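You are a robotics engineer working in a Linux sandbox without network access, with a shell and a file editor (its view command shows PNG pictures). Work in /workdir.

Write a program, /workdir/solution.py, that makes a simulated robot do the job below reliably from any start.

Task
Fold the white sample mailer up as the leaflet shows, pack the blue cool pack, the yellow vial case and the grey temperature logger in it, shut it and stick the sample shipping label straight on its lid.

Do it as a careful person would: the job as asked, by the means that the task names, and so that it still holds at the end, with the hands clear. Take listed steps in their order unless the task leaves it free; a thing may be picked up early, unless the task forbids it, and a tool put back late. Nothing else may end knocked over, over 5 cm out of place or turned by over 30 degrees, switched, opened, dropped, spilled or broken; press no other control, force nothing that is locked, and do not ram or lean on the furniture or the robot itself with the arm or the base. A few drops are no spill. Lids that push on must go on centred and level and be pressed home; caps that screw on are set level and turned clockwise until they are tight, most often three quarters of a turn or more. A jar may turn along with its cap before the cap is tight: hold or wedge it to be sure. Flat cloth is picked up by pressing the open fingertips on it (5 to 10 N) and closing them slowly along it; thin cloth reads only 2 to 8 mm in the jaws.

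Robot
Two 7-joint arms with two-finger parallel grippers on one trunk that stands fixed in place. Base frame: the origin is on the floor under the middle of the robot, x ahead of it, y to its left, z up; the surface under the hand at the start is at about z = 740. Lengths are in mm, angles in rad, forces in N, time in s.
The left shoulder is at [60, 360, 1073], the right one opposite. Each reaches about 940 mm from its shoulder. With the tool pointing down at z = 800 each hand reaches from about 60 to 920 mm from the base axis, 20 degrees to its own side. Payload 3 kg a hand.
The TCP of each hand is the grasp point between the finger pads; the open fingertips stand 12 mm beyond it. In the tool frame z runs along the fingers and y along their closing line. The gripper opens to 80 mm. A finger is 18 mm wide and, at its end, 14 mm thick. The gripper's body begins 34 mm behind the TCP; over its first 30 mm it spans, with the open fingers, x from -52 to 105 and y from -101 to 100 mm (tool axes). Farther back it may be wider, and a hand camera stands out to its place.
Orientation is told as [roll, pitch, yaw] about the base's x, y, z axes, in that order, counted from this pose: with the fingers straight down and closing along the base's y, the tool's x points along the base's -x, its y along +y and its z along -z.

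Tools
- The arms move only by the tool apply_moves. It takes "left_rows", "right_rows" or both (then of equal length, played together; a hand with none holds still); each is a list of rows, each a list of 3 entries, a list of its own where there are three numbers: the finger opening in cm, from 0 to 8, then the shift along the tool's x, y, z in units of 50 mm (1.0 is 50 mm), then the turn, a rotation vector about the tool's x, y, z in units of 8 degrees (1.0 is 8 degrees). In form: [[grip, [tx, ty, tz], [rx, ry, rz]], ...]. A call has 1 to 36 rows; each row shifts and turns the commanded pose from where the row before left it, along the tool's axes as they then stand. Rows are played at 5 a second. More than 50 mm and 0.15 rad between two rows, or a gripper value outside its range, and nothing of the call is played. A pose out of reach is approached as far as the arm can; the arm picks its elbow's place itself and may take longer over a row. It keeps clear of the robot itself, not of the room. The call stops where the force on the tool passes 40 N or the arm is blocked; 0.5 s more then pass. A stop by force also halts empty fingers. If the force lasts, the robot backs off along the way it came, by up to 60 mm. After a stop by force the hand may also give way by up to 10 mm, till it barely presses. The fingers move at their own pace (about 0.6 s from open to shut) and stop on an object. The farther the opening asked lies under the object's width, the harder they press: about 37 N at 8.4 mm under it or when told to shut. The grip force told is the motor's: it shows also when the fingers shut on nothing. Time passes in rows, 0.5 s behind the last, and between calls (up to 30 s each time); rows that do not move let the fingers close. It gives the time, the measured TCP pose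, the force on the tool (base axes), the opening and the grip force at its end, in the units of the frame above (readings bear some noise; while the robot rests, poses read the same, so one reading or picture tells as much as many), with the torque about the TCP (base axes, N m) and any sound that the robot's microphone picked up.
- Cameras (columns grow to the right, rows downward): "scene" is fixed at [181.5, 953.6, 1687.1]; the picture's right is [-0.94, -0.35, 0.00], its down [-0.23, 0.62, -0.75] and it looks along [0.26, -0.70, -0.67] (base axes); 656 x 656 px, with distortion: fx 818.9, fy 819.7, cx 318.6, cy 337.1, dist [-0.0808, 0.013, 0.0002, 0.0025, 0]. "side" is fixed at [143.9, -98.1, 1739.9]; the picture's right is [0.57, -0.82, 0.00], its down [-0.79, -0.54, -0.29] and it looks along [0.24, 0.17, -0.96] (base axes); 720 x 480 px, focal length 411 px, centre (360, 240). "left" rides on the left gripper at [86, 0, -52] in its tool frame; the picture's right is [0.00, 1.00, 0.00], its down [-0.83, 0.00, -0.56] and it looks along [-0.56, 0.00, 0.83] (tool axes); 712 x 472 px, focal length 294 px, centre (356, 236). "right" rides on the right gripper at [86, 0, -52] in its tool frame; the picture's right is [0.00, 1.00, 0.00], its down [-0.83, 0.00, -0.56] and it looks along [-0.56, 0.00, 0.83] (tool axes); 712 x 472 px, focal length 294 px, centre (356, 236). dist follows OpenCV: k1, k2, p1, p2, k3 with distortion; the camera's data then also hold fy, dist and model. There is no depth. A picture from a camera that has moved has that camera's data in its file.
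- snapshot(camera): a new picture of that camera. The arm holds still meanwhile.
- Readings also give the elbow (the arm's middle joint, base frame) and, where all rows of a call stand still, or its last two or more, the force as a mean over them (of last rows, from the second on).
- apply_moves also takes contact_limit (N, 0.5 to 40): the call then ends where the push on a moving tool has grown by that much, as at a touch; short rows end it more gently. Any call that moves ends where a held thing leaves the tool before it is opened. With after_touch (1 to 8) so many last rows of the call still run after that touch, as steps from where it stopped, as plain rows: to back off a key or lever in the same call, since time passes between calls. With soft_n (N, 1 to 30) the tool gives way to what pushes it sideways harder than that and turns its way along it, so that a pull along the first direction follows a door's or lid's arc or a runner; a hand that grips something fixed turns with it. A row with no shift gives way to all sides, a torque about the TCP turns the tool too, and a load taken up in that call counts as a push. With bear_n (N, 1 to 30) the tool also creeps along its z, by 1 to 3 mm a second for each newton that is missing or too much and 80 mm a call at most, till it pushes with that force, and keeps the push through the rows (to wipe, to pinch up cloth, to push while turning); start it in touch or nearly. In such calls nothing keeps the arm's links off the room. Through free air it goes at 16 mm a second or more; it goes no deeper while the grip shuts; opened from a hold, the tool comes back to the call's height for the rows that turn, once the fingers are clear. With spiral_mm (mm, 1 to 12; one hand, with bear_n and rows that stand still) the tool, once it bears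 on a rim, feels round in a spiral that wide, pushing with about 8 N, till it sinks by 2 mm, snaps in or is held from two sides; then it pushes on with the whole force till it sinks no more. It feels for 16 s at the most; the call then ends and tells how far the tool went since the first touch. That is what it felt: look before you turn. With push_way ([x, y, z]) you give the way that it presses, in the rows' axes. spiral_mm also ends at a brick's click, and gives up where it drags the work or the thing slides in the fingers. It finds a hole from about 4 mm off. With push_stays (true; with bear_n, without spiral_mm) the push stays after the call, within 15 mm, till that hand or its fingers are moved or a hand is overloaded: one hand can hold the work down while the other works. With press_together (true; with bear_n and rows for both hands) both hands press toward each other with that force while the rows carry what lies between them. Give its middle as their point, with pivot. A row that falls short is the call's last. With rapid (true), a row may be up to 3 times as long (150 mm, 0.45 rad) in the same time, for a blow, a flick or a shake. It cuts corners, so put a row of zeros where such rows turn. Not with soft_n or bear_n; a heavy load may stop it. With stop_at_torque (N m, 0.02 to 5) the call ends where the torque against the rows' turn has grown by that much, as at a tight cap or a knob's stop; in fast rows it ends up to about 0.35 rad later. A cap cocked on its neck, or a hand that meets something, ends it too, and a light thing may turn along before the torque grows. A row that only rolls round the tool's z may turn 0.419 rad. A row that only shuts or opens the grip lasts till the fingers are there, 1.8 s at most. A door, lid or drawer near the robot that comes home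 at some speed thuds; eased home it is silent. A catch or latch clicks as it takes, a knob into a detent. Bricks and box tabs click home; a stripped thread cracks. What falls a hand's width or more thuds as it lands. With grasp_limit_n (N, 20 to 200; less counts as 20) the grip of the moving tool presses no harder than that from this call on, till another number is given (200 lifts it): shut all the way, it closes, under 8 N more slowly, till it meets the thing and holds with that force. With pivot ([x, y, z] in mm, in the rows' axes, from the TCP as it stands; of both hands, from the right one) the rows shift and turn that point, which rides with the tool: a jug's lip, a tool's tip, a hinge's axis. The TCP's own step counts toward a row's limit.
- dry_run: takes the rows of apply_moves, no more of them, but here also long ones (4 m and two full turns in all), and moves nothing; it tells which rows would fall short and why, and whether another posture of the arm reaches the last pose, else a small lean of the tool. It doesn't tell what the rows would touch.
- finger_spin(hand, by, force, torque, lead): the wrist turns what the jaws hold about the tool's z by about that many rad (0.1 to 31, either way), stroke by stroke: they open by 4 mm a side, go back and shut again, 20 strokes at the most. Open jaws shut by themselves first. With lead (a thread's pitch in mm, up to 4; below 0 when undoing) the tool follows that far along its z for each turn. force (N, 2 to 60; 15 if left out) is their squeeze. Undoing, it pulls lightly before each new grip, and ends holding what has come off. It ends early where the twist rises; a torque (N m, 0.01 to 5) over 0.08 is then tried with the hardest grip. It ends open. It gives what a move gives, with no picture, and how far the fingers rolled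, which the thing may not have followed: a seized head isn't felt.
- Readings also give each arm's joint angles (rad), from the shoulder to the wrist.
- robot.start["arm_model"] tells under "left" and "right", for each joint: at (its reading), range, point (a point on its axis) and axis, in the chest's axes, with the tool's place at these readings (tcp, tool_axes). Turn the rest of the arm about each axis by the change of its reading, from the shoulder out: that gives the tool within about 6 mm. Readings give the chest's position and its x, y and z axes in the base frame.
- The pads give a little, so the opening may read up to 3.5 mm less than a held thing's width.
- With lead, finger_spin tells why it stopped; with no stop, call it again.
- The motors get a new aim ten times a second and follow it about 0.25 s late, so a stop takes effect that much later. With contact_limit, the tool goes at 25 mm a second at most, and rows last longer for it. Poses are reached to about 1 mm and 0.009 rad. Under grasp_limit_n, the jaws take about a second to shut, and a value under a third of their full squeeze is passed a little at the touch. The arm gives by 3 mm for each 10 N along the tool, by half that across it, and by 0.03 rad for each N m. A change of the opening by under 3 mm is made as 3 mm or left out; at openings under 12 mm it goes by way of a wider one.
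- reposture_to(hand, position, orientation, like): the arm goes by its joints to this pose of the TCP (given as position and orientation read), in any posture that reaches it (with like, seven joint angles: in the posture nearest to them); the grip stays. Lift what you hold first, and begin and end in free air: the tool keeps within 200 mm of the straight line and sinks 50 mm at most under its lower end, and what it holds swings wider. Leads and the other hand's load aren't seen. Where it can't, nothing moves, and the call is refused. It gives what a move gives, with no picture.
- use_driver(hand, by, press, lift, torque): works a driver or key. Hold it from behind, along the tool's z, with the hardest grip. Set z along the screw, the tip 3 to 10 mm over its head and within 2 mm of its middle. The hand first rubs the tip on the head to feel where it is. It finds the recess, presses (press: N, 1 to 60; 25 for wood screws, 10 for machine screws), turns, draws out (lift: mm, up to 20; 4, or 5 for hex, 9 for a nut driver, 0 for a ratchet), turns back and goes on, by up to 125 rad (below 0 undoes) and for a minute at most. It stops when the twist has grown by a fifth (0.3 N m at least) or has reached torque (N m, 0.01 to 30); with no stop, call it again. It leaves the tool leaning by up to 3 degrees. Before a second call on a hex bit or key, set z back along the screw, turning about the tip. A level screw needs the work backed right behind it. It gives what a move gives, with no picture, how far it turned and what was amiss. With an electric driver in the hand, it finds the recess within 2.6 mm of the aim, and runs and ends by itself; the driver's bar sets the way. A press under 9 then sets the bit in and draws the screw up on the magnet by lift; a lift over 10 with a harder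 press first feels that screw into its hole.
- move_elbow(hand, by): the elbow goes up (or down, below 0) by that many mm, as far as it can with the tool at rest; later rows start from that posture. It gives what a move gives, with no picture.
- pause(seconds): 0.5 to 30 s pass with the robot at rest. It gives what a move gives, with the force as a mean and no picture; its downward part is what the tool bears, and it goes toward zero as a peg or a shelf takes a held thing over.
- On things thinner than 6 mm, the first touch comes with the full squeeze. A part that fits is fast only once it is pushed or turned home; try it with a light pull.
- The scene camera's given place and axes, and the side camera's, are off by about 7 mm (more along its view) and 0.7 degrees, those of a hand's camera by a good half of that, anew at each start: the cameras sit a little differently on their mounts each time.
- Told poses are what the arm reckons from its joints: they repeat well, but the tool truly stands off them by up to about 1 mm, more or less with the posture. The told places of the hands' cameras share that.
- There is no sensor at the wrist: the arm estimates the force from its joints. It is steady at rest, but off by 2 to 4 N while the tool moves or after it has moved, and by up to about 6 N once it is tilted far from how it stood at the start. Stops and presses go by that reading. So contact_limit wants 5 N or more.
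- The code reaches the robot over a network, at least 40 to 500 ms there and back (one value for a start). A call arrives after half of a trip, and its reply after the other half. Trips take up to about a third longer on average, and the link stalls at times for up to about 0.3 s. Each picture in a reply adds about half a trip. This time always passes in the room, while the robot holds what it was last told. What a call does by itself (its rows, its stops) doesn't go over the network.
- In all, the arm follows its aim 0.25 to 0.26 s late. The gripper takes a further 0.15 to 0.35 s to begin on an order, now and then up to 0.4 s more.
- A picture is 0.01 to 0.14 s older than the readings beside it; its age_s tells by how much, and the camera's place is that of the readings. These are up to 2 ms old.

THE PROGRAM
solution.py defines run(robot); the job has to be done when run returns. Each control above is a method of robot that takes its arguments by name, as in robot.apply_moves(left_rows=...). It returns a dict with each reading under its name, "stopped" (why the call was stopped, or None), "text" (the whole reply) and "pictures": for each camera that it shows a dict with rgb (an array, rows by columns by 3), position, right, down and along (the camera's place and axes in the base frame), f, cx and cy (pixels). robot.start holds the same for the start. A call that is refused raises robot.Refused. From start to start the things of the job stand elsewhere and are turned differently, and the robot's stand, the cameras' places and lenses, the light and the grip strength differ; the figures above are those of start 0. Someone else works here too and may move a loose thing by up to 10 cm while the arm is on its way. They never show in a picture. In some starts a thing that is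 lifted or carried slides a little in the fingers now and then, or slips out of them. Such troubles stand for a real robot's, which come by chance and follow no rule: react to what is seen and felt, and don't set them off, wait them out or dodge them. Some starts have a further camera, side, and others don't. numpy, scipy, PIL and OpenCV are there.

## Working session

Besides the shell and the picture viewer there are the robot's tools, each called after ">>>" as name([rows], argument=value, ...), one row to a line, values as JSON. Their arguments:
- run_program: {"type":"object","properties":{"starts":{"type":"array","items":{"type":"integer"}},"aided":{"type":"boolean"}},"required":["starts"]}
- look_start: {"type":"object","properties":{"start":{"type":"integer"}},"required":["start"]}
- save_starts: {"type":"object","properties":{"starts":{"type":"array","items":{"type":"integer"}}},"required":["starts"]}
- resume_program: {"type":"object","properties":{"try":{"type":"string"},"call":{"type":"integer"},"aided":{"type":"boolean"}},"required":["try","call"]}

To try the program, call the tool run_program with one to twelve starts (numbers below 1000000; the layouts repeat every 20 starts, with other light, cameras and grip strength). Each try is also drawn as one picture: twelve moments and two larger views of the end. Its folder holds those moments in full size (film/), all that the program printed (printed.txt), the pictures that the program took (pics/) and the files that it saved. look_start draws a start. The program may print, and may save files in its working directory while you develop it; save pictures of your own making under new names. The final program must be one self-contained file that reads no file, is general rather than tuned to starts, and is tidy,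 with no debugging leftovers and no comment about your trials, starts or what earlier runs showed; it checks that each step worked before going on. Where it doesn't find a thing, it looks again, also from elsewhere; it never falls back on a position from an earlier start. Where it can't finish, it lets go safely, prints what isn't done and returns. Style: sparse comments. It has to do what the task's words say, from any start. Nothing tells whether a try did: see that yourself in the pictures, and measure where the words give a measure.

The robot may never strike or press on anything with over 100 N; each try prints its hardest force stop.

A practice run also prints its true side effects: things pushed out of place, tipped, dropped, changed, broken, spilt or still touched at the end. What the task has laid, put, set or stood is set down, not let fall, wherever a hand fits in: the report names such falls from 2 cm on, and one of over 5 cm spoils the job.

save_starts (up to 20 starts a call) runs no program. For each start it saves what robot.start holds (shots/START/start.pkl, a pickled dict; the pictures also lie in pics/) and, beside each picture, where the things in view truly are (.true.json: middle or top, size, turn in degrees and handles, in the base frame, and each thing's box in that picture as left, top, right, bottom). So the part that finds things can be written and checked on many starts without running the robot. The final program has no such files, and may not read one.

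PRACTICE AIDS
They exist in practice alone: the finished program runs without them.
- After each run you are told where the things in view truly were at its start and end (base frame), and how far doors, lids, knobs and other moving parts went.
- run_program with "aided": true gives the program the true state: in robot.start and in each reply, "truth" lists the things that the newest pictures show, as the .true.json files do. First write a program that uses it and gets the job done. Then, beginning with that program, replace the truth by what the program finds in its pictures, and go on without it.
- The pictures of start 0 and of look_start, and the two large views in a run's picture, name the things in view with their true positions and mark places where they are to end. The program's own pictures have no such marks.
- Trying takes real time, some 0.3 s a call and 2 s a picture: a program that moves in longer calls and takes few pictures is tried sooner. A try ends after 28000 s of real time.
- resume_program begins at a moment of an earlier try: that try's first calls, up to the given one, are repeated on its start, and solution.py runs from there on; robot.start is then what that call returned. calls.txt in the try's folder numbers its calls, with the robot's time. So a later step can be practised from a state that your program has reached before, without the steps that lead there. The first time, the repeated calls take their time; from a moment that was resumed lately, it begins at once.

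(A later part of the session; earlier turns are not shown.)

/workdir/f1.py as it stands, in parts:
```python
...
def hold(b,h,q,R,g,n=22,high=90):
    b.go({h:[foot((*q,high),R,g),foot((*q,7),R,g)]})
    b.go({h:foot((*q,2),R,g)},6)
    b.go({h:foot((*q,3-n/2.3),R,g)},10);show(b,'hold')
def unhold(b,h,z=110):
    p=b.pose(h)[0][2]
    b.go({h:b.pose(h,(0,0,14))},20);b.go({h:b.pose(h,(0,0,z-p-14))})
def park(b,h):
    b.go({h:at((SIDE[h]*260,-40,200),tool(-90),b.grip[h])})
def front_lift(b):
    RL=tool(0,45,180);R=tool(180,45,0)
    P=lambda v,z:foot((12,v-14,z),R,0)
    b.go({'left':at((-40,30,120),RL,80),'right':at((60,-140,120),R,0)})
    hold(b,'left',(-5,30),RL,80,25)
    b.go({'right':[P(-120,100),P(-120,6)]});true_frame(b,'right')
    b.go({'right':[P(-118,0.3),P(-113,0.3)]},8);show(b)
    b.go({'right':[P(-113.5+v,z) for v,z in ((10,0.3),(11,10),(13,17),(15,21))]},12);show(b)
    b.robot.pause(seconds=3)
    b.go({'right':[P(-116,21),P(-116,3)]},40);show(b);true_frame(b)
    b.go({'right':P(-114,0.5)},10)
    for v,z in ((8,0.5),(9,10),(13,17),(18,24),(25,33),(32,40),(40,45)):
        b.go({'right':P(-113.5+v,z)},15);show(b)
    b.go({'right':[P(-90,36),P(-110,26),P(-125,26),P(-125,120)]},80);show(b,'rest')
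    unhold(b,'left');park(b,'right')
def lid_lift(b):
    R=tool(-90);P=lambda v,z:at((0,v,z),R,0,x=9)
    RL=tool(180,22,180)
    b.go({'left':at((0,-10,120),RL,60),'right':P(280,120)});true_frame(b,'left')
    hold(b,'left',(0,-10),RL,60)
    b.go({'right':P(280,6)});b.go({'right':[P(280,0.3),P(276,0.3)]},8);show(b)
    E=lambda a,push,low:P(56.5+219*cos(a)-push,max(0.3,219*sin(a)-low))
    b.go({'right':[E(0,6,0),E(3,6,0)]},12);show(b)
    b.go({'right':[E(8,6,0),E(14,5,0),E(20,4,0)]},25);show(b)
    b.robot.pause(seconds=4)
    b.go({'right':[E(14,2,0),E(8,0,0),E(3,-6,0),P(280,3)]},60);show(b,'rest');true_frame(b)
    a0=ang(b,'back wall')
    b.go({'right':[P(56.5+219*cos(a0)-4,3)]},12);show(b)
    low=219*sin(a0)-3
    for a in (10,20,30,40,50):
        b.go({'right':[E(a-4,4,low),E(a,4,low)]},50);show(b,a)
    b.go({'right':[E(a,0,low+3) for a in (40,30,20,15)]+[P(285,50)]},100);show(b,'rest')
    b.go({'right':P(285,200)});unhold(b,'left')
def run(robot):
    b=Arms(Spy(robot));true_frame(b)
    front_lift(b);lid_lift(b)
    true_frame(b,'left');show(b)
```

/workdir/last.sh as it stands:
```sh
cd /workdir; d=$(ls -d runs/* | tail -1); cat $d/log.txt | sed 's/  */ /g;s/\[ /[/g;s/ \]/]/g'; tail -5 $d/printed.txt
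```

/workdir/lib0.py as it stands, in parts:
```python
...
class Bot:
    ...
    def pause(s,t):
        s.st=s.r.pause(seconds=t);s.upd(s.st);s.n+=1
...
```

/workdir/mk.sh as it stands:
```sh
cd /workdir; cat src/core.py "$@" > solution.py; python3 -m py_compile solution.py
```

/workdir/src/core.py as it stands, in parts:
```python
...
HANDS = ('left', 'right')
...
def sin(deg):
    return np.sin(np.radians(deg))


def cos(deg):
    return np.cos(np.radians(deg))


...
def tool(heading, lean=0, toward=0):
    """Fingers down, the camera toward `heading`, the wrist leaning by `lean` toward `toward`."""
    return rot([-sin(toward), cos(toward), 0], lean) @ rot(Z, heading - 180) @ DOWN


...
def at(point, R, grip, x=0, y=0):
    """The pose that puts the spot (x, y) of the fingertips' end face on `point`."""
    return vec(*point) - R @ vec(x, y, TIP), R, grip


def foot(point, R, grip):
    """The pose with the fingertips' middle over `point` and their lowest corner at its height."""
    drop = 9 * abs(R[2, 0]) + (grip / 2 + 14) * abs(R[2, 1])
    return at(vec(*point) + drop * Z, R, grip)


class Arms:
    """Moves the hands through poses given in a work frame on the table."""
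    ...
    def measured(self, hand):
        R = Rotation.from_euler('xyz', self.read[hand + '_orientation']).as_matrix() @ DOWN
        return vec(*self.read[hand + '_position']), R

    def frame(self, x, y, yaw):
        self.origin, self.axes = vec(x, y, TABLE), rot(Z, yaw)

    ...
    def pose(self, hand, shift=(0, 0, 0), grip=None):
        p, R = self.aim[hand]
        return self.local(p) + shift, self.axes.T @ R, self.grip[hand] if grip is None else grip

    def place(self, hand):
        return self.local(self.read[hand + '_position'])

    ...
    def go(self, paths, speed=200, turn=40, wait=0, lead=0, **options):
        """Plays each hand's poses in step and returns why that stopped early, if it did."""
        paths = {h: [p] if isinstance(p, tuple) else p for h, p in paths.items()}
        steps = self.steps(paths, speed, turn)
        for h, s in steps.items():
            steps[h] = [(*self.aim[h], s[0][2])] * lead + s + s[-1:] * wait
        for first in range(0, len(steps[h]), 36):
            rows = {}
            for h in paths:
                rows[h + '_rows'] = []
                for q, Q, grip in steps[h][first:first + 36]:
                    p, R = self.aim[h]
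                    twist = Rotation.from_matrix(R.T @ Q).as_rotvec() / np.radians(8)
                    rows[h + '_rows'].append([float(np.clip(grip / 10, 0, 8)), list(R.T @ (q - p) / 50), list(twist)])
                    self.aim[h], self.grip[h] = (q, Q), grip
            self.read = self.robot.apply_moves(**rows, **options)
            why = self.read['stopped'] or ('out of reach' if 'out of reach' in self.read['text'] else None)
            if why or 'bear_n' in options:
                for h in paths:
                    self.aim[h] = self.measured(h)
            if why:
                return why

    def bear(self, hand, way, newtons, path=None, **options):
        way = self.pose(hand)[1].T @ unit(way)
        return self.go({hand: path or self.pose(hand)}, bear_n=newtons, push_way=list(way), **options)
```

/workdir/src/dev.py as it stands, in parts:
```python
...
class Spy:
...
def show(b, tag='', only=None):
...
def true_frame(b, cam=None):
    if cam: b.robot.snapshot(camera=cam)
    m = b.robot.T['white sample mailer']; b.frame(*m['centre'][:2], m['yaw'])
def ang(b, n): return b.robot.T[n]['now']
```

```bash
cd /workdir; python3 - <<'E'
s=open('src/core.py').read()
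s=s.replace("""            if why or 'bear_n' in options:
                for h in paths:
                    self.aim[h] = self.measured(h)
            if why:
                return why
""","""            if why or 'bear_n' in options:
                for h in HANDS:
                    if h in paths or f'({h} hand)' in self.read['text']:
                        self.sync(h)
            if why:
                return why
""")
s=s.replace("""    def frame(self""","""    def sync(self, hand):
        self.aim[hand] = self.measured(hand)

    def frame(self""")
open('src/core.py','w').write(s)
s=open('f1.py').read()
a=s.index("def front_lift")
s=s[:a]+'''def front_lift(b):
    RL=tool(0,45,180);R=tool(180,45,0)
    P=lambda v,z:foot((12,v-14,z),R,0)
    b.go({'left':at((-40,30,120),RL,80),'right':at((60,-140,120),R,0)})
    hold(b,'left',(-5,30),RL,80,22)
    b.go({'right':[P(-120,100),P(-120,6)]});true_frame(b,'right')
    arc=lambda a0,A:[b.pose('right',(0,57*(cos(a0)-cos(a)),57*(sin(a)-sin(a0)))) for a in A]
    b.go({'right':[P(-118,0.3),P(-112,0.3)]},6);show(b)
    b.bear('right',Y,10,arc(0,(5,12,20)),speed=8,lead=8,wait=8);show(b)
    b.go({'right':b.pose('right',(0,-14,0))},30);b.sync('right')
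    b.go({'right':P(-114,3)},40);show(b);true_frame(b)
    b.go({'right':[P(-116,0.5),P(-112,0.5)]},6)
    b.bear('right',Y,8,arc(5,(12,20,30)),speed=10,lead=6);show(b)
    b.bear('right',Y,5.5,arc(30,(40,50,60,66)),speed=14,wait=0);show(b)
    b.robot.pause(seconds=5);show(b)
    b.go({'right':b.pose('right',(0,-45,-15))},50);b.sync('right');show(b,'rest')
    b.go({'right':P(-135,120)})
    unhold(b,'left');park(b,'right')
def lid_lift(b):
    R=tool(-90);P=lambda v,z:at((0,v,z),R,0,x=9)
    RL=tool(180,22,180)
    b.go({'left':at((0,-10,120),RL,60),'right':P(280,120)});true_frame(b,'left')
    hold(b,'left',(0,-10),RL,60)
    b.go({'right':P(280,6)});b.go({'right':[P(280,0.3),P(274.5,0.3)]},6);show(b)
    arc=lambda a0,A:[b.pose('right',(0,219*(cos(a)-cos(a0)),219*(sin(a)-sin(a0)))) for a in A]
    b.bear('right',-Y,5,arc(0,(3,8,14,20)),speed=20,lead=6,wait=8);show(b)
    b.go({'right':arc(20,(14,8))+[b.pose('right',(0,24,-60))]},60);b.sync('right');b.go({'right':P(280,3)},60);show(b,'rest');true_frame(b)
    a0=ang(b,'back wall')
    E=lambda a,push,low:P(56.5+219*cos(a)-push,max(0.3,219*sin(a)-low))
    b.go({'right':[P(56.5+219*cos(a0)-2,3)]},12);show(b)
    low=219*sin(a0)-3
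    for a in (10,20,30,40,50):
        b.go({'right':[E(a-4,2.5,low),E(a,2.5,low)]},50);show(b,a)
    b.go({'right':[E(a,0,low+3) for a in (40,30,20,15)]+[P(285,50)]},100);show(b,'rest')
    b.go({'right':P(285,200)});unhold(b,'left')
def run(robot):
    b=Arms(Spy(robot));true_frame(b)
    front_lift(b);lid_lift(b)
    true_frame(b,'left');show(b)
'''
open('f1.py','w').write(s)
E
./mk.sh src/dev.py f1.py
```

```text
(no output)
```

>>> run_program(starts=[11], aided=true)

```text
start 11: the program ran to its end; ended at 88 s after 40 calls; force stops 0; side effects: none; picture: runs/022_start11/film.png
truly, at the start (base frame, mm): white sample mailer middle [461.0, -40.0, 741.0], turned -95.0 degrees; blue cool pack middle [453.0, 276.0, 748.0], turned -2.0 degrees; white sample mailer inside top [465.0, -40.0, 743.0], turned -95.0 degrees; yellow vial case middle [680.0, 150.0, 749.0], turned -160.0 degrees; grey temperature logger middle [466.0, -414.0, 748.0], turned 57.0 degrees; sample shipping label middle [649.0, -354.0, 815.0], turned -106.0 degrees; white sample mailer left back ear middle [553.0, 68.0, 741.0], turned to 0.0 degrees (shut 90.0, open 0.0); white sample mailer left lid wing middle [639.0, 50.0, 741.0], turned to 0.0 degrees (shut 90.0, open 0.0); white sample mailer left inner wall middle [475.0, 146.0, 741.0], turned to 0.0 degrees (shut 90.0, open 0.0); white sample mailer left wall top middle [473.0, 115.0, 741.0], turned to 0.0 degrees (shut 90.0, open 0.0); white sample mailer left outer wall middle [470.0, 82.0, 741.0], turned to -0.0 degrees (shut 90.0, open 0.0); label feeder middle [690.0, -366.0, 777.0], turned -106.0 degrees; white sample mailer right inner wall middle [446.0, -226.0, 741.0], turned to 0.0 degrees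 (shut 90.0, open 0.0); white sample mailer right wall top middle [448.0, -194.0, 741.0], turned to 0.0 degrees (shut 90.0, open 0.0); white sample mailer right back ear middle [535.0, -161.0, 741.0], turned to 0.0 degrees (shut 90.0, open 0.0); white sample mailer lid middle [630.0, -53.0, 741.0], turned to -0.0 degrees (shut 90.0, open 0.0)
truly, at the end (base frame, mm): white sample mailer middle [463.0, -40.0, 742.0], turned -94.0 degrees; blue cool pack middle [453.0, 276.0, 748.0], turned -2.0 degrees; white sample mailer inside top [467.0, -40.0, 743.0], turned -94.0 degrees; yellow vial case middle [680.0, 150.0, 749.0], turned -160.0 degrees; grey temperature logger middle [466.0, -414.0, 748.0], turned 57.0 degrees; sample shipping label middle [649.0, -354.0, 815.0], turned -106.0 degrees; white sample mailer front wall middle [382.0, -34.0, 757.0], turned to 31.9 degrees (shut 90.0, open 0.0); white sample mailer back wall middle [549.0, -46.0, 741.0], turned to -0.0 degrees (shut 90.0, open 0.0); white sample mailer left front ear middle [391.0, 80.0, 756.0], turned to 0.0 degrees (shut 90.0, open 0.0); white sample mailer left outer wall middle [472.0, 82.0, 742.0], turned to 0.1 degrees (shut 90.0, open 0.0); white sample mailer right front ear middle [375.0, -149.0, 756.0], turned to 0.0 degrees (shut 90.0, open 0.0); white sample mailer right outer wall middle [455.0, -162.0, 742.0], turned to 0.0 degrees (shut 90.0, open 0.0); white sample mailer left back ear middle [555.0, 69.0, 742.0], turned to 0.1 degrees (shut 90.0, open 0.0); white sample mailer left wall top middle [474.0, 115.0, 742.0], turned to -0.0 degrees (shut 90.0, open 0.0); white sample mailer right back ear middle [539.0, -160.0, 742.0], turned to 0.0 degrees (shut 90.0, open 0.0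); white sample mailer right wall top middle [452.0, -194.0, 742.0], turned to -0.0 degrees (shut 90.0, open 0.0)
truly, parts that move: white sample mailer left back ear turns from 90 (shut) to 0 (open) degrees: 0 at the start, 0 to 0.1 on the way, 0.1 at the end; white sample mailer left lid wing turns from 90 (shut) to 0 (open) degrees: 0 at the start, 0 to 0 on the way, 0 at the end; white sample mailer left inner wall turns from 90 (shut) to 0 (open) degrees: 0 at the start, 0 to 0 on the way, 0 at the end; white sample mailer left wall top turns from 90 (shut) to 0 (open) degrees: 0 at the start, 0 to 0 on the way, -0 at the end; white sample mailer left outer wall turns from 90 (shut) to 0 (open) degrees: -0 at the start, -0 to 0.1 on the way, 0.1 at the end; white sample mailer right inner wall turns from 90 (shut) to 0 (open) degrees: 0 at the start, 0 to 0 on the way, 0 at the end; white sample mailer right wall top turns from 90 (shut) to 0 (open) degrees: 0 at the start, 0 to 0 on the way, -0 at the end; white sample mailer right back ear turns from 90 (shut) to 0 (open) degrees: 0 at the start, 0 to 0 on the way, 0 at the end
```

```bash
cd /workdir; ./last.sh
```

```text
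[4 t=9 hold] l[-13.7 29.5 17.1] e[-0. -0.5 8.6] F[-1 -6 23] g80 | box [0. 0. 1.] y0.0 t0 
[7 t=14] l[-13.7 29.5 17.1] e[-0. -0.5 8.6] F[-1 -6 23] g80 r[20.8 -127.8 15.1] e[0.1 -1.8 -0.3] F[5 -1 2] g0 | box [0. 0. 1.] y0.0 t0 
[8 t=20] l[-14.6 33.3 17.2] e[-0.9 3.3 8.7] F[0 5 20] g80 r[21.1 -117.8 33.9] e[0. 0. 0.] F[5 -10 -2] g0 | box [-0.3 4. 1.] y1.0 t0 fw=19
[10 t=22] l[-14.6 33.3 17.2] e[-0.9 3.3 8.7] F[0 5 21] g80 r[20.5 -128.6 17.6] e[-0.2 -0.6 -0.5] F[4 2 2] g0 | box [-0.3 4. 1.] y1.0 t0 fw=4
[12 t=29] l[-13.7 29.5 17.2] e[-0.8 3.3 8.7] F[0 5 20] g80 r[20.5 -119.3 38.2] e[0. 0. 0.] F[3 -6 -3] g0 | box [0. 0. 1.] y0.0 t0 fw=28
[13 t=33] l[-13.7 29.5 17.2] e[-0.8 3.3 8.7] F[0 5 21] g80 r[20.7 -99.5 61.3] e[0. 0. 0.] F[3 -4 -2] g0 | box [0. 0. 1.] y0.0 t0 fw=59
[14 t=38] l[-13.7 29.5 17.2] e[-0.8 3.3 8.7] F[0 5 21] g80 r[20.7 -99.5 61.3] e[0. 0. 0.] F[3 -4 -2] g0 | box [0. 0. 1.] y0.0 t0 fw=60
[15 t=40 rest] l[-13.7 29.5 17.2] e[-0.8 3.3 8.7] F[0 5 20] g80 r[21.1 -143. 46.5] e[0. 0. 0.] F[4 1 0] g0 | box [0. 0. 1.] y0.0 t0 fw=32
[24 t=58 hold] l[-5. -10.4 17.] e[-0.4 -0.4 8.8] F[-2 -6 23] g60 | box [0. 0. 1.] y0.0 t0 fw=32
[26 t=62] l[-5. -10.4 17.] e[-0.4 -0.4 8.8] F[-2 -6 23] g60 r[-1.4 285. 12.3] e[-1.4 1.5 -0.3] F[3 3 3] g0 | box [0. 0. 1.] y0.0 t0 fw=32
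[27 t=69] l[-4.9 -10.3 17.] e[-0.3 -0.3 8.8] F[-2 -6 23] g60 r[-1.9 255.8 87.1] e[0. 0. 0.] F[3 2 0] g0 | box [0. 0. 1.] y0.0 t0 fw=32
[29 t=72 rest] l[-4.9 -10.3 17.] e[-0.3 -0.3 8.8] F[-3 -6 23] g60 r[-0. 288.7 14.9] e[-0. -0.3 -0.4] F[2 1 2] g0 | box [0. 0. 1.] y0.0 t0 fw=32
[30 t=73] l[-4.9 -10.3 17.] e[-0.3 -0.3 8.8] F[-2 -5 22] g60 r[0.5 282.3 15.2] e[0.5 -0.2 -0.1] F[2 1 0] g0 | box [0. 0. 1.] y0.0 t0 fw=32
[31 t=75 10] l[-4.9 -10.3 17.] e[-0.3 -0.3 8.8] F[-2 -5 22] g60 r[-0.3 277.7 53.] e[-0.3 -1. -0.3] F[1 0 -2] g0 | box [0. 0. 1.] y0.0 t0 fw=32
[32 t=76 20] l[-4.9 -10.2 17.] e[-0.3 -0.2 8.8] F[-2 -6 23] g60 r[0.2 267.9 89.9] e[0.2 -0.9 -0.3] F[2 2 0] g0 | box [0. 0. 1.] y0.0 t0 fw=32
[33 t=78 30] l[-4.9 -10.2 17.] e[-0.3 -0.2 8.8] F[-2 -5 22] g60 r[0.5 252. 124.3] e[0.5 -0.7 -0.5] F[3 1 0] g0 | box [0. 0. 1.] y0.0 t0 fw=32
[34 t=80 40] l[-4.9 -10.2 17.] e[-0.3 -0.2 8.8] F[-2 -5 22] g60 r[0.3 230. 154.6] e[0.3 -0.8 -1.5] F[2 0 0] g0 | box [0. 0. 1.] y0.0 t0 fw=32
[35 t=81 50] l[-4.9 -10.2 17.] e[-0.3 -0.2 8.8] F[-2 -5 22] g60 r[0. 203. 181.6] e[0. -0.8 -1.5] F[0 4 0] g0 | box [0. 0. 1.] y0.0 t0 fw=32
[36 t=84 rest] l[-4.9 -10.2 17.] e[-0.3 -0.2 8.8] F[-2 -5 22] g60 r[0.3 292.6 61.4] e[0.3 -1.4 -0.9] F[3 -1 0] g0 | box [0. 0. 1.] y0.0 t0 fw=32
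[40 t=88] l[-5.2 -11.4 109.8] e[-0.6 -1.4 -0.2] F[2 2 0] g60 | box [0. 0. 2.] y0.0 t0 fw=32
```

```bash
cd /workdir; python3 - <<'E'
s=open('f1.py').read()
s=s.replace("""    b.bear('right',-Y,5,arc(0,(3,8,14,20)),speed=20,lead=6,wait=8);show(b)
""","""    b.bear('right',-Y,8,arc(0,(3,8)),speed=15,lead=8);show(b)
    b.bear('right',-Y,7,arc(8,(14,20)),speed=20,wait=8);show(b)
""")
s=s.replace("    front_lift(b);lid_lift(b)","    lid_lift(b)")
open('f2.py','w').write(s)
E
./mk.sh src/dev.py f2.py; sed -n 18,21p runs/022_start11/calls.txt
```

```text
18 43.6 s apply_moves
19 47.5 s apply_moves
20 53.3 s apply_moves
21 53.4 s snapshot
```

>>> resume_program(try="022_start11", call=19, aided=true)

```text
start 11: the program ran to its end; ended at 90 s after 22 calls; force stops 0; side effects: none; picture: runs/023_start11/film.png
truly, at the start (base frame, mm): white sample mailer middle [461.0, -40.0, 741.0], turned -95.0 degrees; blue cool pack middle [453.0, 276.0, 748.0], turned -2.0 degrees; white sample mailer inside top [465.0, -40.0, 743.0], turned -95.0 degrees; yellow vial case middle [680.0, 150.0, 749.0], turned -160.0 degrees; grey temperature logger middle [466.0, -414.0, 748.0], turned 57.0 degrees; sample shipping label middle [649.0, -354.0, 815.0], turned -106.0 degrees; white sample mailer left back ear middle [553.0, 68.0, 741.0], turned to 0.0 degrees (shut 90.0, open 0.0); white sample mailer left lid wing middle [639.0, 50.0, 741.0], turned to 0.0 degrees (shut 90.0, open 0.0); white sample mailer left inner wall middle [475.0, 146.0, 741.0], turned to 0.0 degrees (shut 90.0, open 0.0); white sample mailer left wall top middle [473.0, 115.0, 741.0], turned to 0.0 degrees (shut 90.0, open 0.0); white sample mailer left outer wall middle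 [470.0, 82.0, 741.0], turned to -0.0 degrees (shut 90.0, open 0.0); label feeder middle [690.0, -366.0, 777.0], turned -106.0 degrees; white sample mailer right inner wall middle [446.0, -226.0, 741.0], turned to 0.0 degrees (shut 90.0, open 0.0); white sample mailer right wall top middle [448.0, -194.0, 741.0], turned to 0.0 degrees (shut 90.0, open 0.0); white sample mailer right back ear middle [535.0, -161.0, 741.0], turned to 0.0 degrees (shut 90.0, open 0.0); white sample mailer lid middle [630.0, -53.0, 741.0], turned to -0.0 degrees (shut 90.0, open 0.0)
truly, at the end (base frame, mm): white sample mailer middle [463.0, -40.0, 742.0], turned -94.0 degrees; blue cool pack middle [453.0, 276.0, 748.0], turned -2.0 degrees; white sample mailer inside top [467.0, -40.0, 743.0], turned -94.0 degrees; yellow vial case middle [680.0, 150.0, 749.0], turned -160.0 degrees; grey temperature logger middle [466.0, -414.0, 748.0], turned 57.0 degrees; sample shipping label middle [649.0, -354.0, 815.0], turned -106.0 degrees; white sample mailer front wall middle [382.0, -34.0, 757.0], turned to 31.9 degrees (shut 90.0, open 0.0); white sample mailer back wall middle [548.0, -46.0, 742.0], turned to -0.0 degrees (shut 90.0, open 0.0); white sample mailer left outer wall middle [472.0, 83.0, 742.0], turned to 0.1 degrees (shut 90.0, open 0.0); white sample mailer left front ear middle [391.0, 80.0, 756.0], turned to 0.0 degrees (shut 90.0, open 0.0); white sample mailer right front ear middle [375.0, -149.0, 756.0], turned to 0.0 degrees (shut 90.0, open 0.0); white sample mailer right outer wall middle [454.0, -162.0, 742.0], turned to 0.0 degrees (shut 90.0, open 0.0); white sample mailer left back ear middle [555.0, 69.0, 742.0], turned to 0.1 degrees (shut 90.0, open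 0.0); white sample mailer left wall top middle [474.0, 115.0, 742.0], turned to -0.0 degrees (shut 90.0, open 0.0); white sample mailer right back ear middle [539.0, -160.0, 742.0], turned to 0.0 degrees (shut 90.0, open 0.0); white sample mailer right wall top middle [452.0, -194.0, 742.0], turned to -0.0 degrees (shut 90.0, open 0.0)
truly, parts that move: white sample mailer left back ear turns from 90 (shut) to 0 (open) degrees: 0 at the start, 0 to 0.1 on the way, 0.1 at the end; white sample mailer left lid wing turns from 90 (shut) to 0 (open) degrees: 0 at the start, 0 to 0.1 on the way, 0.1 at the end; white sample mailer left inner wall turns from 90 (shut) to 0 (open) degrees: 0 at the start, 0 to 0 on the way, 0 at the end; white sample mailer left wall top turns from 90 (shut) to 0 (open) degrees: 0 at the start, 0 to 0 on the way, -0 at the end; white sample mailer left outer wall turns from 90 (shut) to 0 (open) degrees: -0 at the start, -0 to 0.1 on the way, 0.1 at the end; white sample mailer right inner wall turns from 90 (shut) to 0 (open) degrees: 0 at the start, 0 to 0 on the way, 0 at the end; white sample mailer right wall top turns from 90 (shut) to 0 (open) degrees: 0 at the start, 0 to 0 on the way, -0 at the end; white sample mailer right back ear turns from 90 (shut) to 0 (open) degrees: 0 at the start, 0 to 0 on the way, 0 at the end
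```

```bash
cd /workdir; ./last.sh
```

```text
[5 t=58 hold] l[-3.9 -9.8 17.] e[0.7 0.2 8.8] F[-2 -6 24] g60 | box [0. 0. 1.] y0.0 t0 fw=32
[7 t=62] l[-3.9 -9.8 17.] e[0.7 0.2 8.8] F[-2 -6 23] g60 r[0.1 285.3 14.6] e[0.1 1.8 2.] F[4 0 2] g0 | box [0. 0. 1.] y0.0 t0 fw=32
[8 t=66] l[-3.9 -9.7 17.] e[0.7 0.3 8.8] F[-2 -6 24] g60 r[0.3 256.5 44.8] e[0. 0. 0.] F[4 -1 -1] g0 | box [0. 0. 1.] y0.0 t0 fw=32
[9 t=71] l[-3.8 -9.7 17.] e[0.8 0.3 8.8] F[-2 -6 24] g60 r[0.3 222.9 89.8] e[0. 0. 0.] F[-1 2 0] g0 | box [0. 0. 1.] y0.0 t0 fw=32
[11 t=74 rest] l[-3.8 -9.6 17.] e[0.8 0.4 8.8] F[-2 -6 24] g60 r[-0.3 289.1 14.9] e[-0.3 0.1 -0.4] F[3 0 1] g0 | box [0. 0. 1.] y0.0 t0 fw=32
[12 t=75] l[-3.8 -9.6 17.] e[0.8 0.4 8.8] F[-2 -6 24] g60 r[-0.3 283.2 15.3] e[-0.3 0.7 0.] F[2 2 0] g0 | box [0. 0. 1.] y0.0 t0 fw=32
[13 t=77 10] l[-3.8 -9.6 17.] e[0.8 0.4 8.8] F[-2 -6 23] g60 r[-0.7 278.9 53.] e[-0.7 0.3 -0.3] F[3 1 -1] g0 | box [0. 0. 1.] y0.0 t0 fw=32
[14 t=78 20] l[-3.8 -9.6 17.] e[0.8 0.4 8.8] F[-2 -5 23] g60 r[-0.9 268.7 89.3] e[-0.9 -0.1 -0.9] F[4 1 -1] g0 | box [0. 0. 1.] y0.0 t0 fw=32
[15 t=80 30] l[-3.8 -9.6 17.] e[0.8 0.4 8.8] F[-2 -6 24] g60 r[-0.6 252.5 124.3] e[-0.6 -0.2 -0.5] F[1 0 -2] g0 | box [0. 0. 1.] y0.0 t0 fw=32
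[16 t=82 40] l[-3.8 -9.6 17.] e[0.8 0.4 8.8] F[-2 -6 23] g60 r[-0.8 230.8 155.3] e[-0.8 0. -0.8] F[1 0 1] g0 | box [0. 0. 1.] y0.0 t0 fw=32
[17 t=83 50] l[-3.8 -9.6 17.] e[0.8 0.4 8.8] F[-2 -6 24] g60 r[-0.7 204.1 182.2] e[-0.7 0.4 -0.9] F[3 1 1] g0 | box [0. 0. 1.] y0.0 t0 fw=32
[18 t=86 rest] l[-3.8 -9.5 17.] e[0.8 0.5 8.8] F[-2 -6 25] g60 r[-0.5 293.6 61.7] e[-0.5 -0.4 -0.6] F[2 1 0] g0 | box [0. 0. 1.] y0.0 t0 fw=32
[22 t=90] l[-4.9 -10.7 109.1] e[-0.3 -0.7 -0.9] F[-1 1 1] g60 | box [0. 0. 2.] y0.0 t0 fw=32
```

```bash
cd /workdir; python3 - <<'E'
s=open('f2.py').read()
s=s.replace("""b.go({'right':[P(280,0.3),P(274.5,0.3)]},6);show(b)""","""b.go({'right':P(280,-3)},6);show(b);b.go({'right':P(274.5,-1.5)},6);show(b)""")
s=s.replace("""    b.bear('right',-Y,8,arc(0,(3,8)),speed=15,lead=8);show(b)
""","""    b.bear('right',-Y,8,wait=8);show(b)
    b.bear('right',-Y,8,arc(0,(3,8)),speed=15,lead=2);show(b)
""")
open('f2.py','w').write(s)
E
./mk.sh src/dev.py f2.py
```

```text
(no output)
```

>>> resume_program(try="022_start11", call=19, aided=true)

```text
start 11: the program ran to its end; ended at 92 s after 24 calls; force stops 0; side effects: none; picture: runs/024_start11/film.png
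truly, at the start (base frame, mm): white sample mailer middle [461.0, -40.0, 741.0], turned -95.0 degrees; blue cool pack middle [453.0, 276.0, 748.0], turned -2.0 degrees; white sample mailer inside top [465.0, -40.0, 743.0], turned -95.0 degrees; yellow vial case middle [680.0, 150.0, 749.0], turned -160.0 degrees; grey temperature logger middle [466.0, -414.0, 748.0], turned 57.0 degrees; sample shipping label middle [649.0, -354.0, 815.0], turned -106.0 degrees; white sample mailer left back ear middle [553.0, 68.0, 741.0], turned to 0.0 degrees (shut 90.0, open 0.0); white sample mailer left lid wing middle [639.0, 50.0, 741.0], turned to 0.0 degrees (shut 90.0, open 0.0); white sample mailer left inner wall middle [475.0, 146.0, 741.0], turned to 0.0 degrees (shut 90.0, open 0.0); white sample mailer left wall top middle [473.0, 115.0, 741.0], turned to 0.0 degrees (shut 90.0, open 0.0); white sample mailer left outer wall middle [470.0, 82.0, 741.0], turned to -0.0 degrees (shut 90.0, open 0.0); label feeder middle [690.0, -366.0, 777.0], turned -106.0 degrees; white sample mailer right inner wall middle [446.0, -226.0, 741.0], turned to 0.0 degrees (shut 90.0, open 0.0); white sample mailer right wall top middle [448.0, -194.0, 741.0], turned to 0.0 degrees (shut 90.0, open 0.0); white sample mailer right back ear middle [535.0, -161.0, 741.0], turned to 0.0 degrees (shut 90.0, open 0.0); white sample mailer lid middle [630.0, -53.0, 741.0], turned to -0.0 degrees (shut 90.0, open 0.0)
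truly, at the end (base frame, mm): white sample mailer middle [463.0, -40.0, 742.0], turned -94.0 degrees; blue cool pack middle [453.0, 276.0, 748.0], turned -2.0 degrees; white sample mailer inside top [467.0, -40.0, 743.0], turned -94.0 degrees; yellow vial case middle [680.0, 150.0, 749.0], turned -160.0 degrees; grey temperature logger middle [466.0, -414.0, 748.0], turned 57.0 degrees; sample shipping label middle [649.0, -354.0, 815.0], turned -106.0 degrees; white sample mailer front wall middle [382.0, -34.0, 757.0], turned to 31.9 degrees (shut 90.0, open 0.0); white sample mailer back wall middle [548.0, -46.0, 742.0], turned to 0.0 degrees (shut 90.0, open 0.0); white sample mailer left outer wall middle [472.0, 82.0, 742.0], turned to 0.1 degrees (shut 90.0, open 0.0); white sample mailer left front ear middle [391.0, 80.0, 756.0], turned to 0.0 degrees (shut 90.0, open 0.0); white sample mailer right front ear middle [375.0, -149.0, 756.0], turned to 0.0 degrees (shut 90.0, open 0.0); white sample mailer right outer wall middle [454.0, -162.0, 742.0], turned to 0.0 degrees (shut 90.0, open 0.0); white sample mailer left back ear middle [555.0, 69.0, 742.0], turned to 0.1 degrees (shut 90.0, open 0.0); white sample mailer right back ear middle [539.0, -160.0, 742.0], turned to 0.0 degrees (shut 90.0, open 0.0); white sample mailer left wall top middle [474.0, 115.0, 742.0], turned to -0.0 degrees (shut 90.0, open 0.0); white sample mailer right wall top middle [452.0, -194.0, 742.0], turned to -0.0 degrees (shut 90.0, open 0.0)
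truly, parts that move: white sample mailer left back ear turns from 90 (shut) to 0 (open) degrees: 0 at the start, 0 to 0.1 on the way, 0.1 at the end; white sample mailer left lid wing turns from 90 (shut) to 0 (open) degrees: 0 at the start, 0 to 0.1 on the way, 0.1 at the end; white sample mailer left inner wall turns from 90 (shut) to 0 (open) degrees: 0 at the start, 0 to 0 on the way, 0 at the end; white sample mailer left wall top turns from 90 (shut) to 0 (open) degrees: 0 at the start, 0 to 0 on the way, -0 at the end; white sample mailer left outer wall turns from 90 (shut) to 0 (open) degrees: -0 at the start, -0 to 0.1 on the way, 0.1 at the end; white sample mailer right inner wall turns from 90 (shut) to 0 (open) degrees: 0 at the start, 0 to 0 on the way, 0 at the end; white sample mailer right wall top turns from 90 (shut) to 0 (open) degrees: 0 at the start, 0 to 0 on the way, -0 at the end; white sample mailer right back ear turns from 90 (shut) to 0 (open) degrees: 0 at the start, 0 to 0 on the way, 0 at the end
```

```bash
cd /workdir; ./last.sh
```

```text
[5 t=58 hold] l[-3.9 -9.8 17.] e[0.7 0.2 8.8] F[-2 -6 24] g60 | box [0. 0. 1.] y0.0 t0 fw=32
[7 t=62] l[-3.9 -9.8 17.] e[0.7 0.2 8.8] F[-2 -6 24] g60 r[-0.1 290.5 12.4] e[-0.1 1.5 3.1] F[4 1 3] g0 | box [0. 0. 1.] y0.0 t0 fw=32
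[8 t=63] l[-3.9 -9.7 17.] e[0.7 0.3 8.8] F[-2 -6 24] g60 r[-0.2 284.9 12.4] e[-0.2 1.4 1.6] F[3 2 0] g0 | box [0. 0. 1.] y0.0 t0 fw=32
[9 t=66] l[-3.9 -9.7 17.] e[0.7 0.3 8.8] F[-2 -6 24] g60 r[0.2 284.5 13.6] e[0. 0. 0.] F[1 8 0] g0 | box [0. 0. 1.] y0.0 t0 fw=32
[10 t=69] l[-3.8 -9.7 17.] e[0.8 0.3 8.8] F[-2 -6 24] g60 r[0.2 276.7 43.6] e[0. 0. 0.] F[4 0 0] g0 | box [0. 0. 1.] y0.0 t0 fw=32
[11 t=74] l[-3.8 -9.7 17.] e[0.8 0.3 8.8] F[-2 -6 24] g60 r[0.4 241.8 88.4] e[0. 0. 0.] F[1 2 -1] g0 | box [0. 0. 1.] y0.0 t0 fw=32
[13 t=76 rest] l[-3.8 -9.7 17.] e[0.8 0.3 8.8] F[-2 -6 25] g60 r[0.1 288.4 15.5] e[0.1 -0.6 0.2] F[2 0 1] g0 | box [0. 0. 1.] y0.0 t0 fw=32
[14 t=78] l[-3.8 -9.7 17.] e[0.8 0.3 8.8] F[-2 -6 23] g60 r[0.1 282.6 15.5] e[0.1 0.1 0.2] F[4 2 -1] g0 | box [0. 0. 1.] y0.0 t0 fw=32
[15 t=79 10] l[-3.8 -9.6 17.] e[0.8 0.4 8.8] F[-1 -5 23] g60 r[0.5 278.8 53.6] e[0.5 0.1 0.3] F[2 2 1] g0 | box [0. 0. 1.] y0.0 t0 fw=32
[16 t=81 20] l[-3.8 -9.6 17.] e[0.8 0.4 8.8] F[-2 -6 24] g60 r[-0.2 268.3 90.4] e[-0.2 -0.5 0.2] F[2 3 0] g0 | box [0. 0. 1.] y0.0 t0 fw=32
[17 t=82 30] l[-3.8 -9.6 17.] e[0.8 0.4 8.8] F[-2 -6 24] g60 r[0.6 252.4 125.6] e[0.6 -0.3 0.8] F[4 1 0] g0 | box [0. 0. 1.] y0.0 t0 fw=32
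[18 t=84 40] l[-3.8 -9.6 17.] e[0.8 0.4 8.8] F[-1 -5 23] g60 r[-0.1 230.8 155.8] e[-0.1 -0. -0.3] F[0 0 -2] g0 | box [0. 0. 1.] y0.0 t0 fw=32
[19 t=86 50] l[-3.8 -9.6 17.] e[0.8 0.4 8.8] F[-1 -5 23] g60 r[0.6 203.5 182.4] e[0.6 -0.2 -0.7] F[2 2 -1] g0 | box [0. 0. 1.] y0.0 t0 fw=32
[20 t=88 rest] l[-3.8 -9.6 17.] e[0.8 0.4 8.8] F[-1 -6 23] g60 r[0.2 293.5 62.7] e[0.2 -0.5 0.4] F[2 1 0] g0 | box [0. 0. 1.] y0.0 t0 fw=32
[24 t=92] l[-4.4 -10.3 109.5] e[0.2 -0.3 -0.5] F[1 0 1] g60 | box [0. 0. 2.] y0.0 t0 fw=32
```

```bash
cd /workdir; ls runs/024_start11/pics runs/022_start11/pics; cat > rect.py <<'E'
import json,numpy as np,cv2,sys
def rect(f,c,yaw,z,s=3,U=(-240,240),V=(-140,290)):
    cam=json.load(open(f.replace('.png','.json')));im=cv2.imread(f)
    u,v=np.meshgrid(np.arange(U[0],U[1],1/s),np.arange(V[1],V[0],-1/s))
    a=np.radians(yaw)
    P=np.stack([c[0]+u*np.cos(a)-v*np.sin(a),c[1]+u*np.sin(a)+v*np.cos(a),0*u+z],-1)-cam['position']
    d=P@cam['along'];x=cam['cx']+cam['f']*(P@cam['right'])/d;y=cam['cy']+cam['f']*(P@cam['down'])/d
    o=cv2.remap(im,(x-.5).astype('f4'),(y-.5).astype('f4'),cv2.INTER_CUBIC)
    for k in range(U[0],U[1],20):
        cv2.line(o,((k-U[0])*s,0),((k-U[0])*s,8),(0,0,255));cv2.putText(o,str(k),((k-U[0])*s-10,20),0,0.35,(0,0,255))
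    for k in range(V[0],V[1],20):
        cv2.line(o,(0,(V[1]-k)*s),(8,(V[1]-k)*s),(0,0,255));cv2.putText(o,str(k),(10,(V[1]-k)*s+4),0,0.35,(0,0,255))
    return o
if __name__=='__main__':
    cv2.imwrite('v/a.png',rect('runs/003_start7/pics/015_left.png',[423,-65],-64.6,743,s=3,U=(-220,220),V=(-120,290)))
E
python3 rect.py
```

```text
runs/022_start11/pics:
000_left.json
000_left.png
000_right.json
000_right.png
000_scene.json
000_scene.png
000_side.json
000_side.png
007_right.json
007_right.png
028_left.json
028_left.png
052_left.json
052_left.png

runs/024_start11/pics:
030_left.json
030_left.png
058_left.json
058_left.png
```

View /workdir/v/a.png

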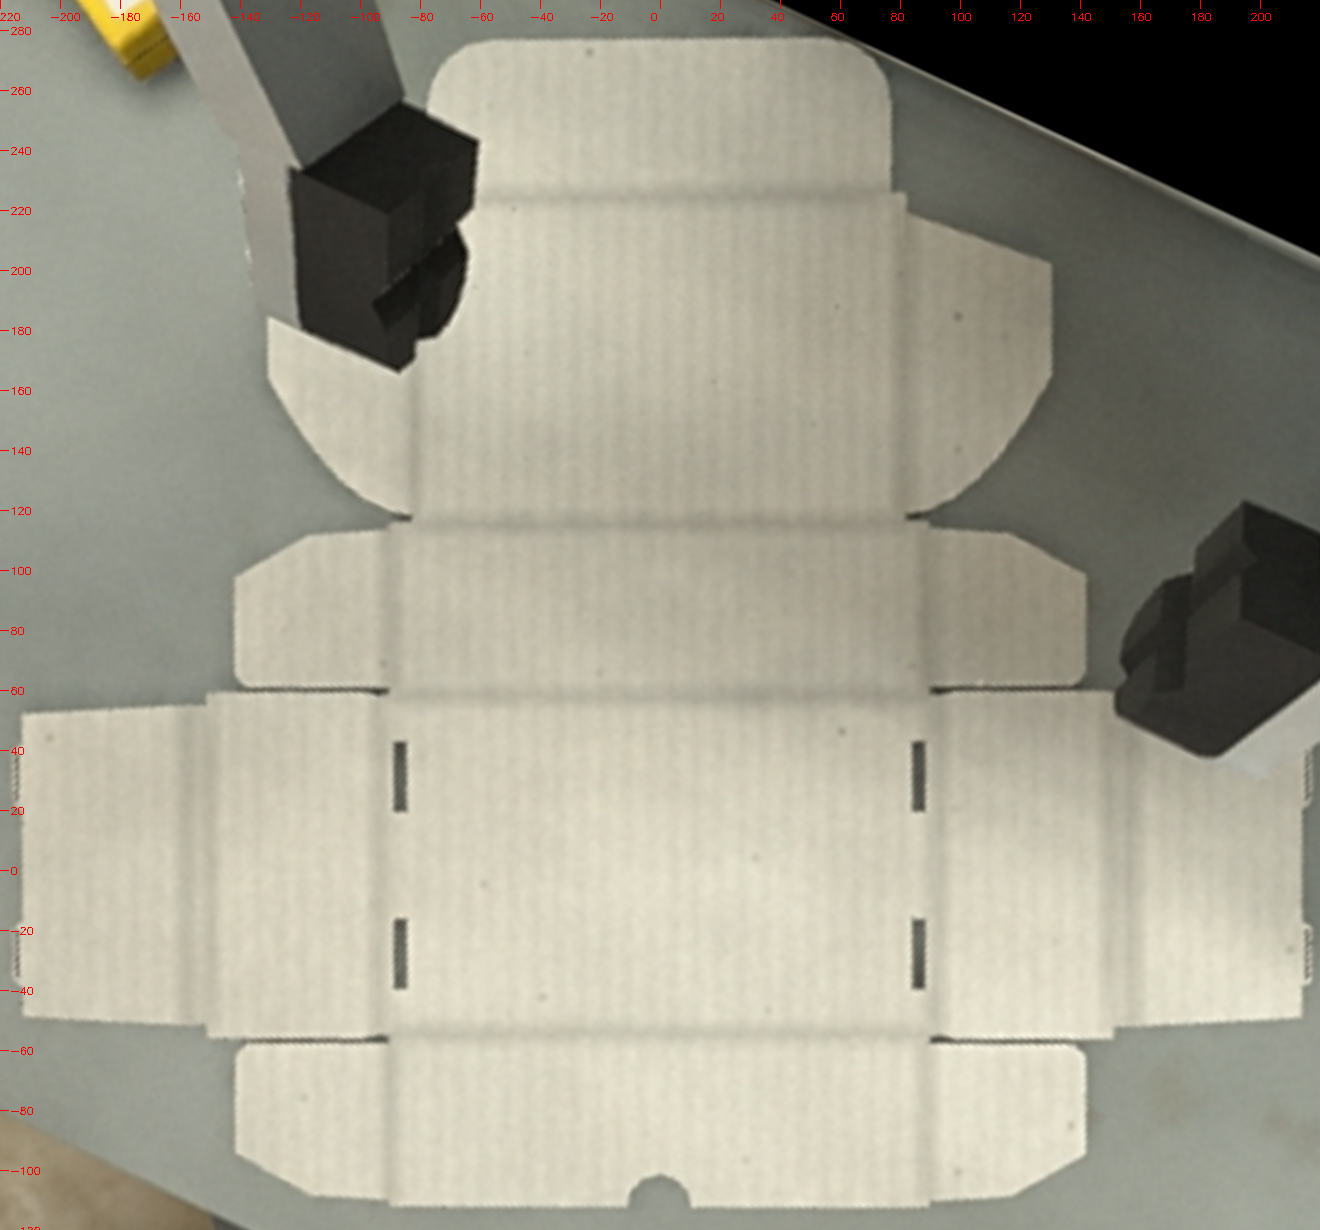

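```bash
cd /workdir; python3 - <<'E'
s=open('f2.py').read()
a=s.index("def lid_lift")
s=s[:a]+'''def run(robot):
    b=Arms(Spy(robot));true_frame(b)
    R=tool(-90);RL=tool(180,22,180)
    b.go({'left':at((0,-10,120),RL,60),'right':at((0,280,120),R,0)});true_frame(b,'left')
    hold(b,'left',(0,-10),RL,60)
    for R,off,push,sp,top in ((tool(-90),9,3.5,40,8),(tool(-90),9,3.5,15,8),(tool(0,25,0),14,3.5,15,8),(tool(-90,20,0),9,3.5,15,8),(tool(-90),9,3.5,60,14),(tool(-90),9,3.5,60,20)):
        P=lambda v,z:foot((0,v+off,z),R,0)
        b.go({'right':[P(281,40),P(281,6)]});true_frame(b);e=56.5+219*cos(b.robot.T['back wall']['now'])
        b.go({'right':P(e+4,-3)},6);b.go({'right':P(e-1,-1.5)},6);show(b)
        v=b.place('right')[1]-off
        b.go({'right':P(e-1-push,-3)},6);show(b)
        b.go({'right':[P(56.5+219*cos(a)-1-push,219*sin(a)-1) for a in np.linspace(0,top,4)[1:]]},sp);show(b,(off,sp,top))
        b.robot.pause(seconds=3);show(b,'3s')
        b.go({'right':P(285,30)},60);show(b,'rest')
'''
open('f3.py','w').write(s)
E
./mk.sh src/dev.py f3.py
```

```text
(no output)
```

>>> resume_program(try="022_start11", call=19, aided=true)

```text
start 11: the program ran to its end; ended at 146 s after 47 calls; force stops 0; side effects: wm box is still touched; picture: runs/025_start11/film.png
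truly, at the start (base frame, mm): white sample mailer middle [461.0, -40.0, 741.0], turned -95.0 degrees; blue cool pack middle [453.0, 276.0, 748.0], turned -2.0 degrees; white sample mailer inside top [465.0, -40.0, 743.0], turned -95.0 degrees; yellow vial case middle [680.0, 150.0, 749.0], turned -160.0 degrees; grey temperature logger middle [466.0, -414.0, 748.0], turned 57.0 degrees; sample shipping label middle [649.0, -354.0, 815.0], turned -106.0 degrees; white sample mailer left back ear middle [553.0, 68.0, 741.0], turned to 0.0 degrees (shut 90.0, open 0.0); white sample mailer left lid wing middle [639.0, 50.0, 741.0], turned to 0.0 degrees (shut 90.0, open 0.0); white sample mailer left inner wall middle [475.0, 146.0, 741.0], turned to 0.0 degrees (shut 90.0, open 0.0); white sample mailer left wall top middle [473.0, 115.0, 741.0], turned to 0.0 degrees (shut 90.0, open 0.0); white sample mailer left outer wall middle [470.0, 82.0, 741.0], turned to -0.0 degrees (shut 90.0, open 0.0); label feeder middle [690.0, -366.0, 777.0], turned -106.0 degrees; white sample mailer right inner wall middle [446.0, -226.0, 741.0], turned to 0.0 degrees (shut 90.0, open 0.0); white sample mailer right wall top middle [448.0, -194.0, 741.0], turned to 0.0 degrees (shut 90.0, open 0.0); white sample mailer right back ear middle [535.0, -161.0, 741.0], turned to 0.0 degrees (shut 90.0, open 0.0); white sample mailer lid middle [630.0, -53.0, 741.0], turned to -0.0 degrees (shut 90.0, open 0.0)
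truly, at the end (base frame, mm): white sample mailer middle [463.0, -40.0, 741.0], turned -94.0 degrees; blue cool pack middle [453.0, 276.0, 748.0], turned -2.0 degrees; white sample mailer inside top [467.0, -41.0, 743.0], turned -94.0 degrees; yellow vial case middle [680.0, 150.0, 749.0], turned -160.0 degrees; grey temperature logger middle [466.0, -414.0, 748.0], turned 57.0 degrees; sample shipping label middle [649.0, -354.0, 815.0], turned -106.0 degrees; white sample mailer tuck flap middle [712.0, -60.0, 742.0], turned to 1.0 degrees (shut 90.0, open 0.0); white sample mailer front wall middle [382.0, -34.0, 757.0], turned to 31.9 degrees (shut 90.0, open 0.0); white sample mailer back wall middle [548.0, -47.0, 742.0], turned to 0.0 degrees (shut 90.0, open 0.0); white sample mailer left outer wall middle [472.0, 82.0, 742.0], turned to 0.0 degrees (shut 90.0, open 0.0); white sample mailer right outer wall middle [453.0, -163.0, 742.0], turned to 0.0 degrees (shut 90.0, open 0.0); white sample mailer left front ear middle [392.0, 80.0, 756.0], turned to 0.0 degrees (shut 90.0, open 0.0); white sample mailer lid middle [632.0, -54.0, 742.0], turned to -0.0 degrees (shut 90.0, open 0.0); white sample mailer right front ear middle [374.0, -149.0, 756.0], turned to 0.0 degrees (shut 90.0, open 0.0); white sample mailer left wall top middle [475.0, 114.0, 742.0], turned to -0.0 degrees (shut 90.0, open 0.0); white sample mailer right back ear middle [538.0, -161.0, 742.0], turned to 0.0 degrees (shut 90.0, open 0.0)
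truly, parts that move: white sample mailer left back ear turns from 90 (shut) to 0 (open) degrees: 0 at the start, 0 to 0.1 on the way, 0.1 at the end; white sample mailer left lid wing turns from 90 (shut) to 0 (open) degrees: 0 at the start, 0 to 0 on the way, 0 at the end; white sample mailer left inner wall turns from 90 (shut) to 0 (open) degrees: 0 at the start, 0 to 0 on the way, 0 at the end; white sample mailer left wall top turns from 90 (shut) to 0 (open) degrees: 0 at the start, 0 to 0 on the way, -0 at the end; white sample mailer left outer wall turns from 90 (shut) to 0 (open) degrees: -0 at the start, -0 to 0.1 on the way, 0 at the end; white sample mailer right inner wall turns from 90 (shut) to 0 (open) degrees: 0 at the start, 0 to 0 on the way, 0 at the end; white sample mailer right wall top turns from 90 (shut) to 0 (open) degrees: 0 at the start, 0 to 0 on the way, 0 at the end; white sample mailer right back ear turns from 90 (shut) to 0 (open) degrees: 0 at the start, 0 to 0 on the way, 0 at the end
```

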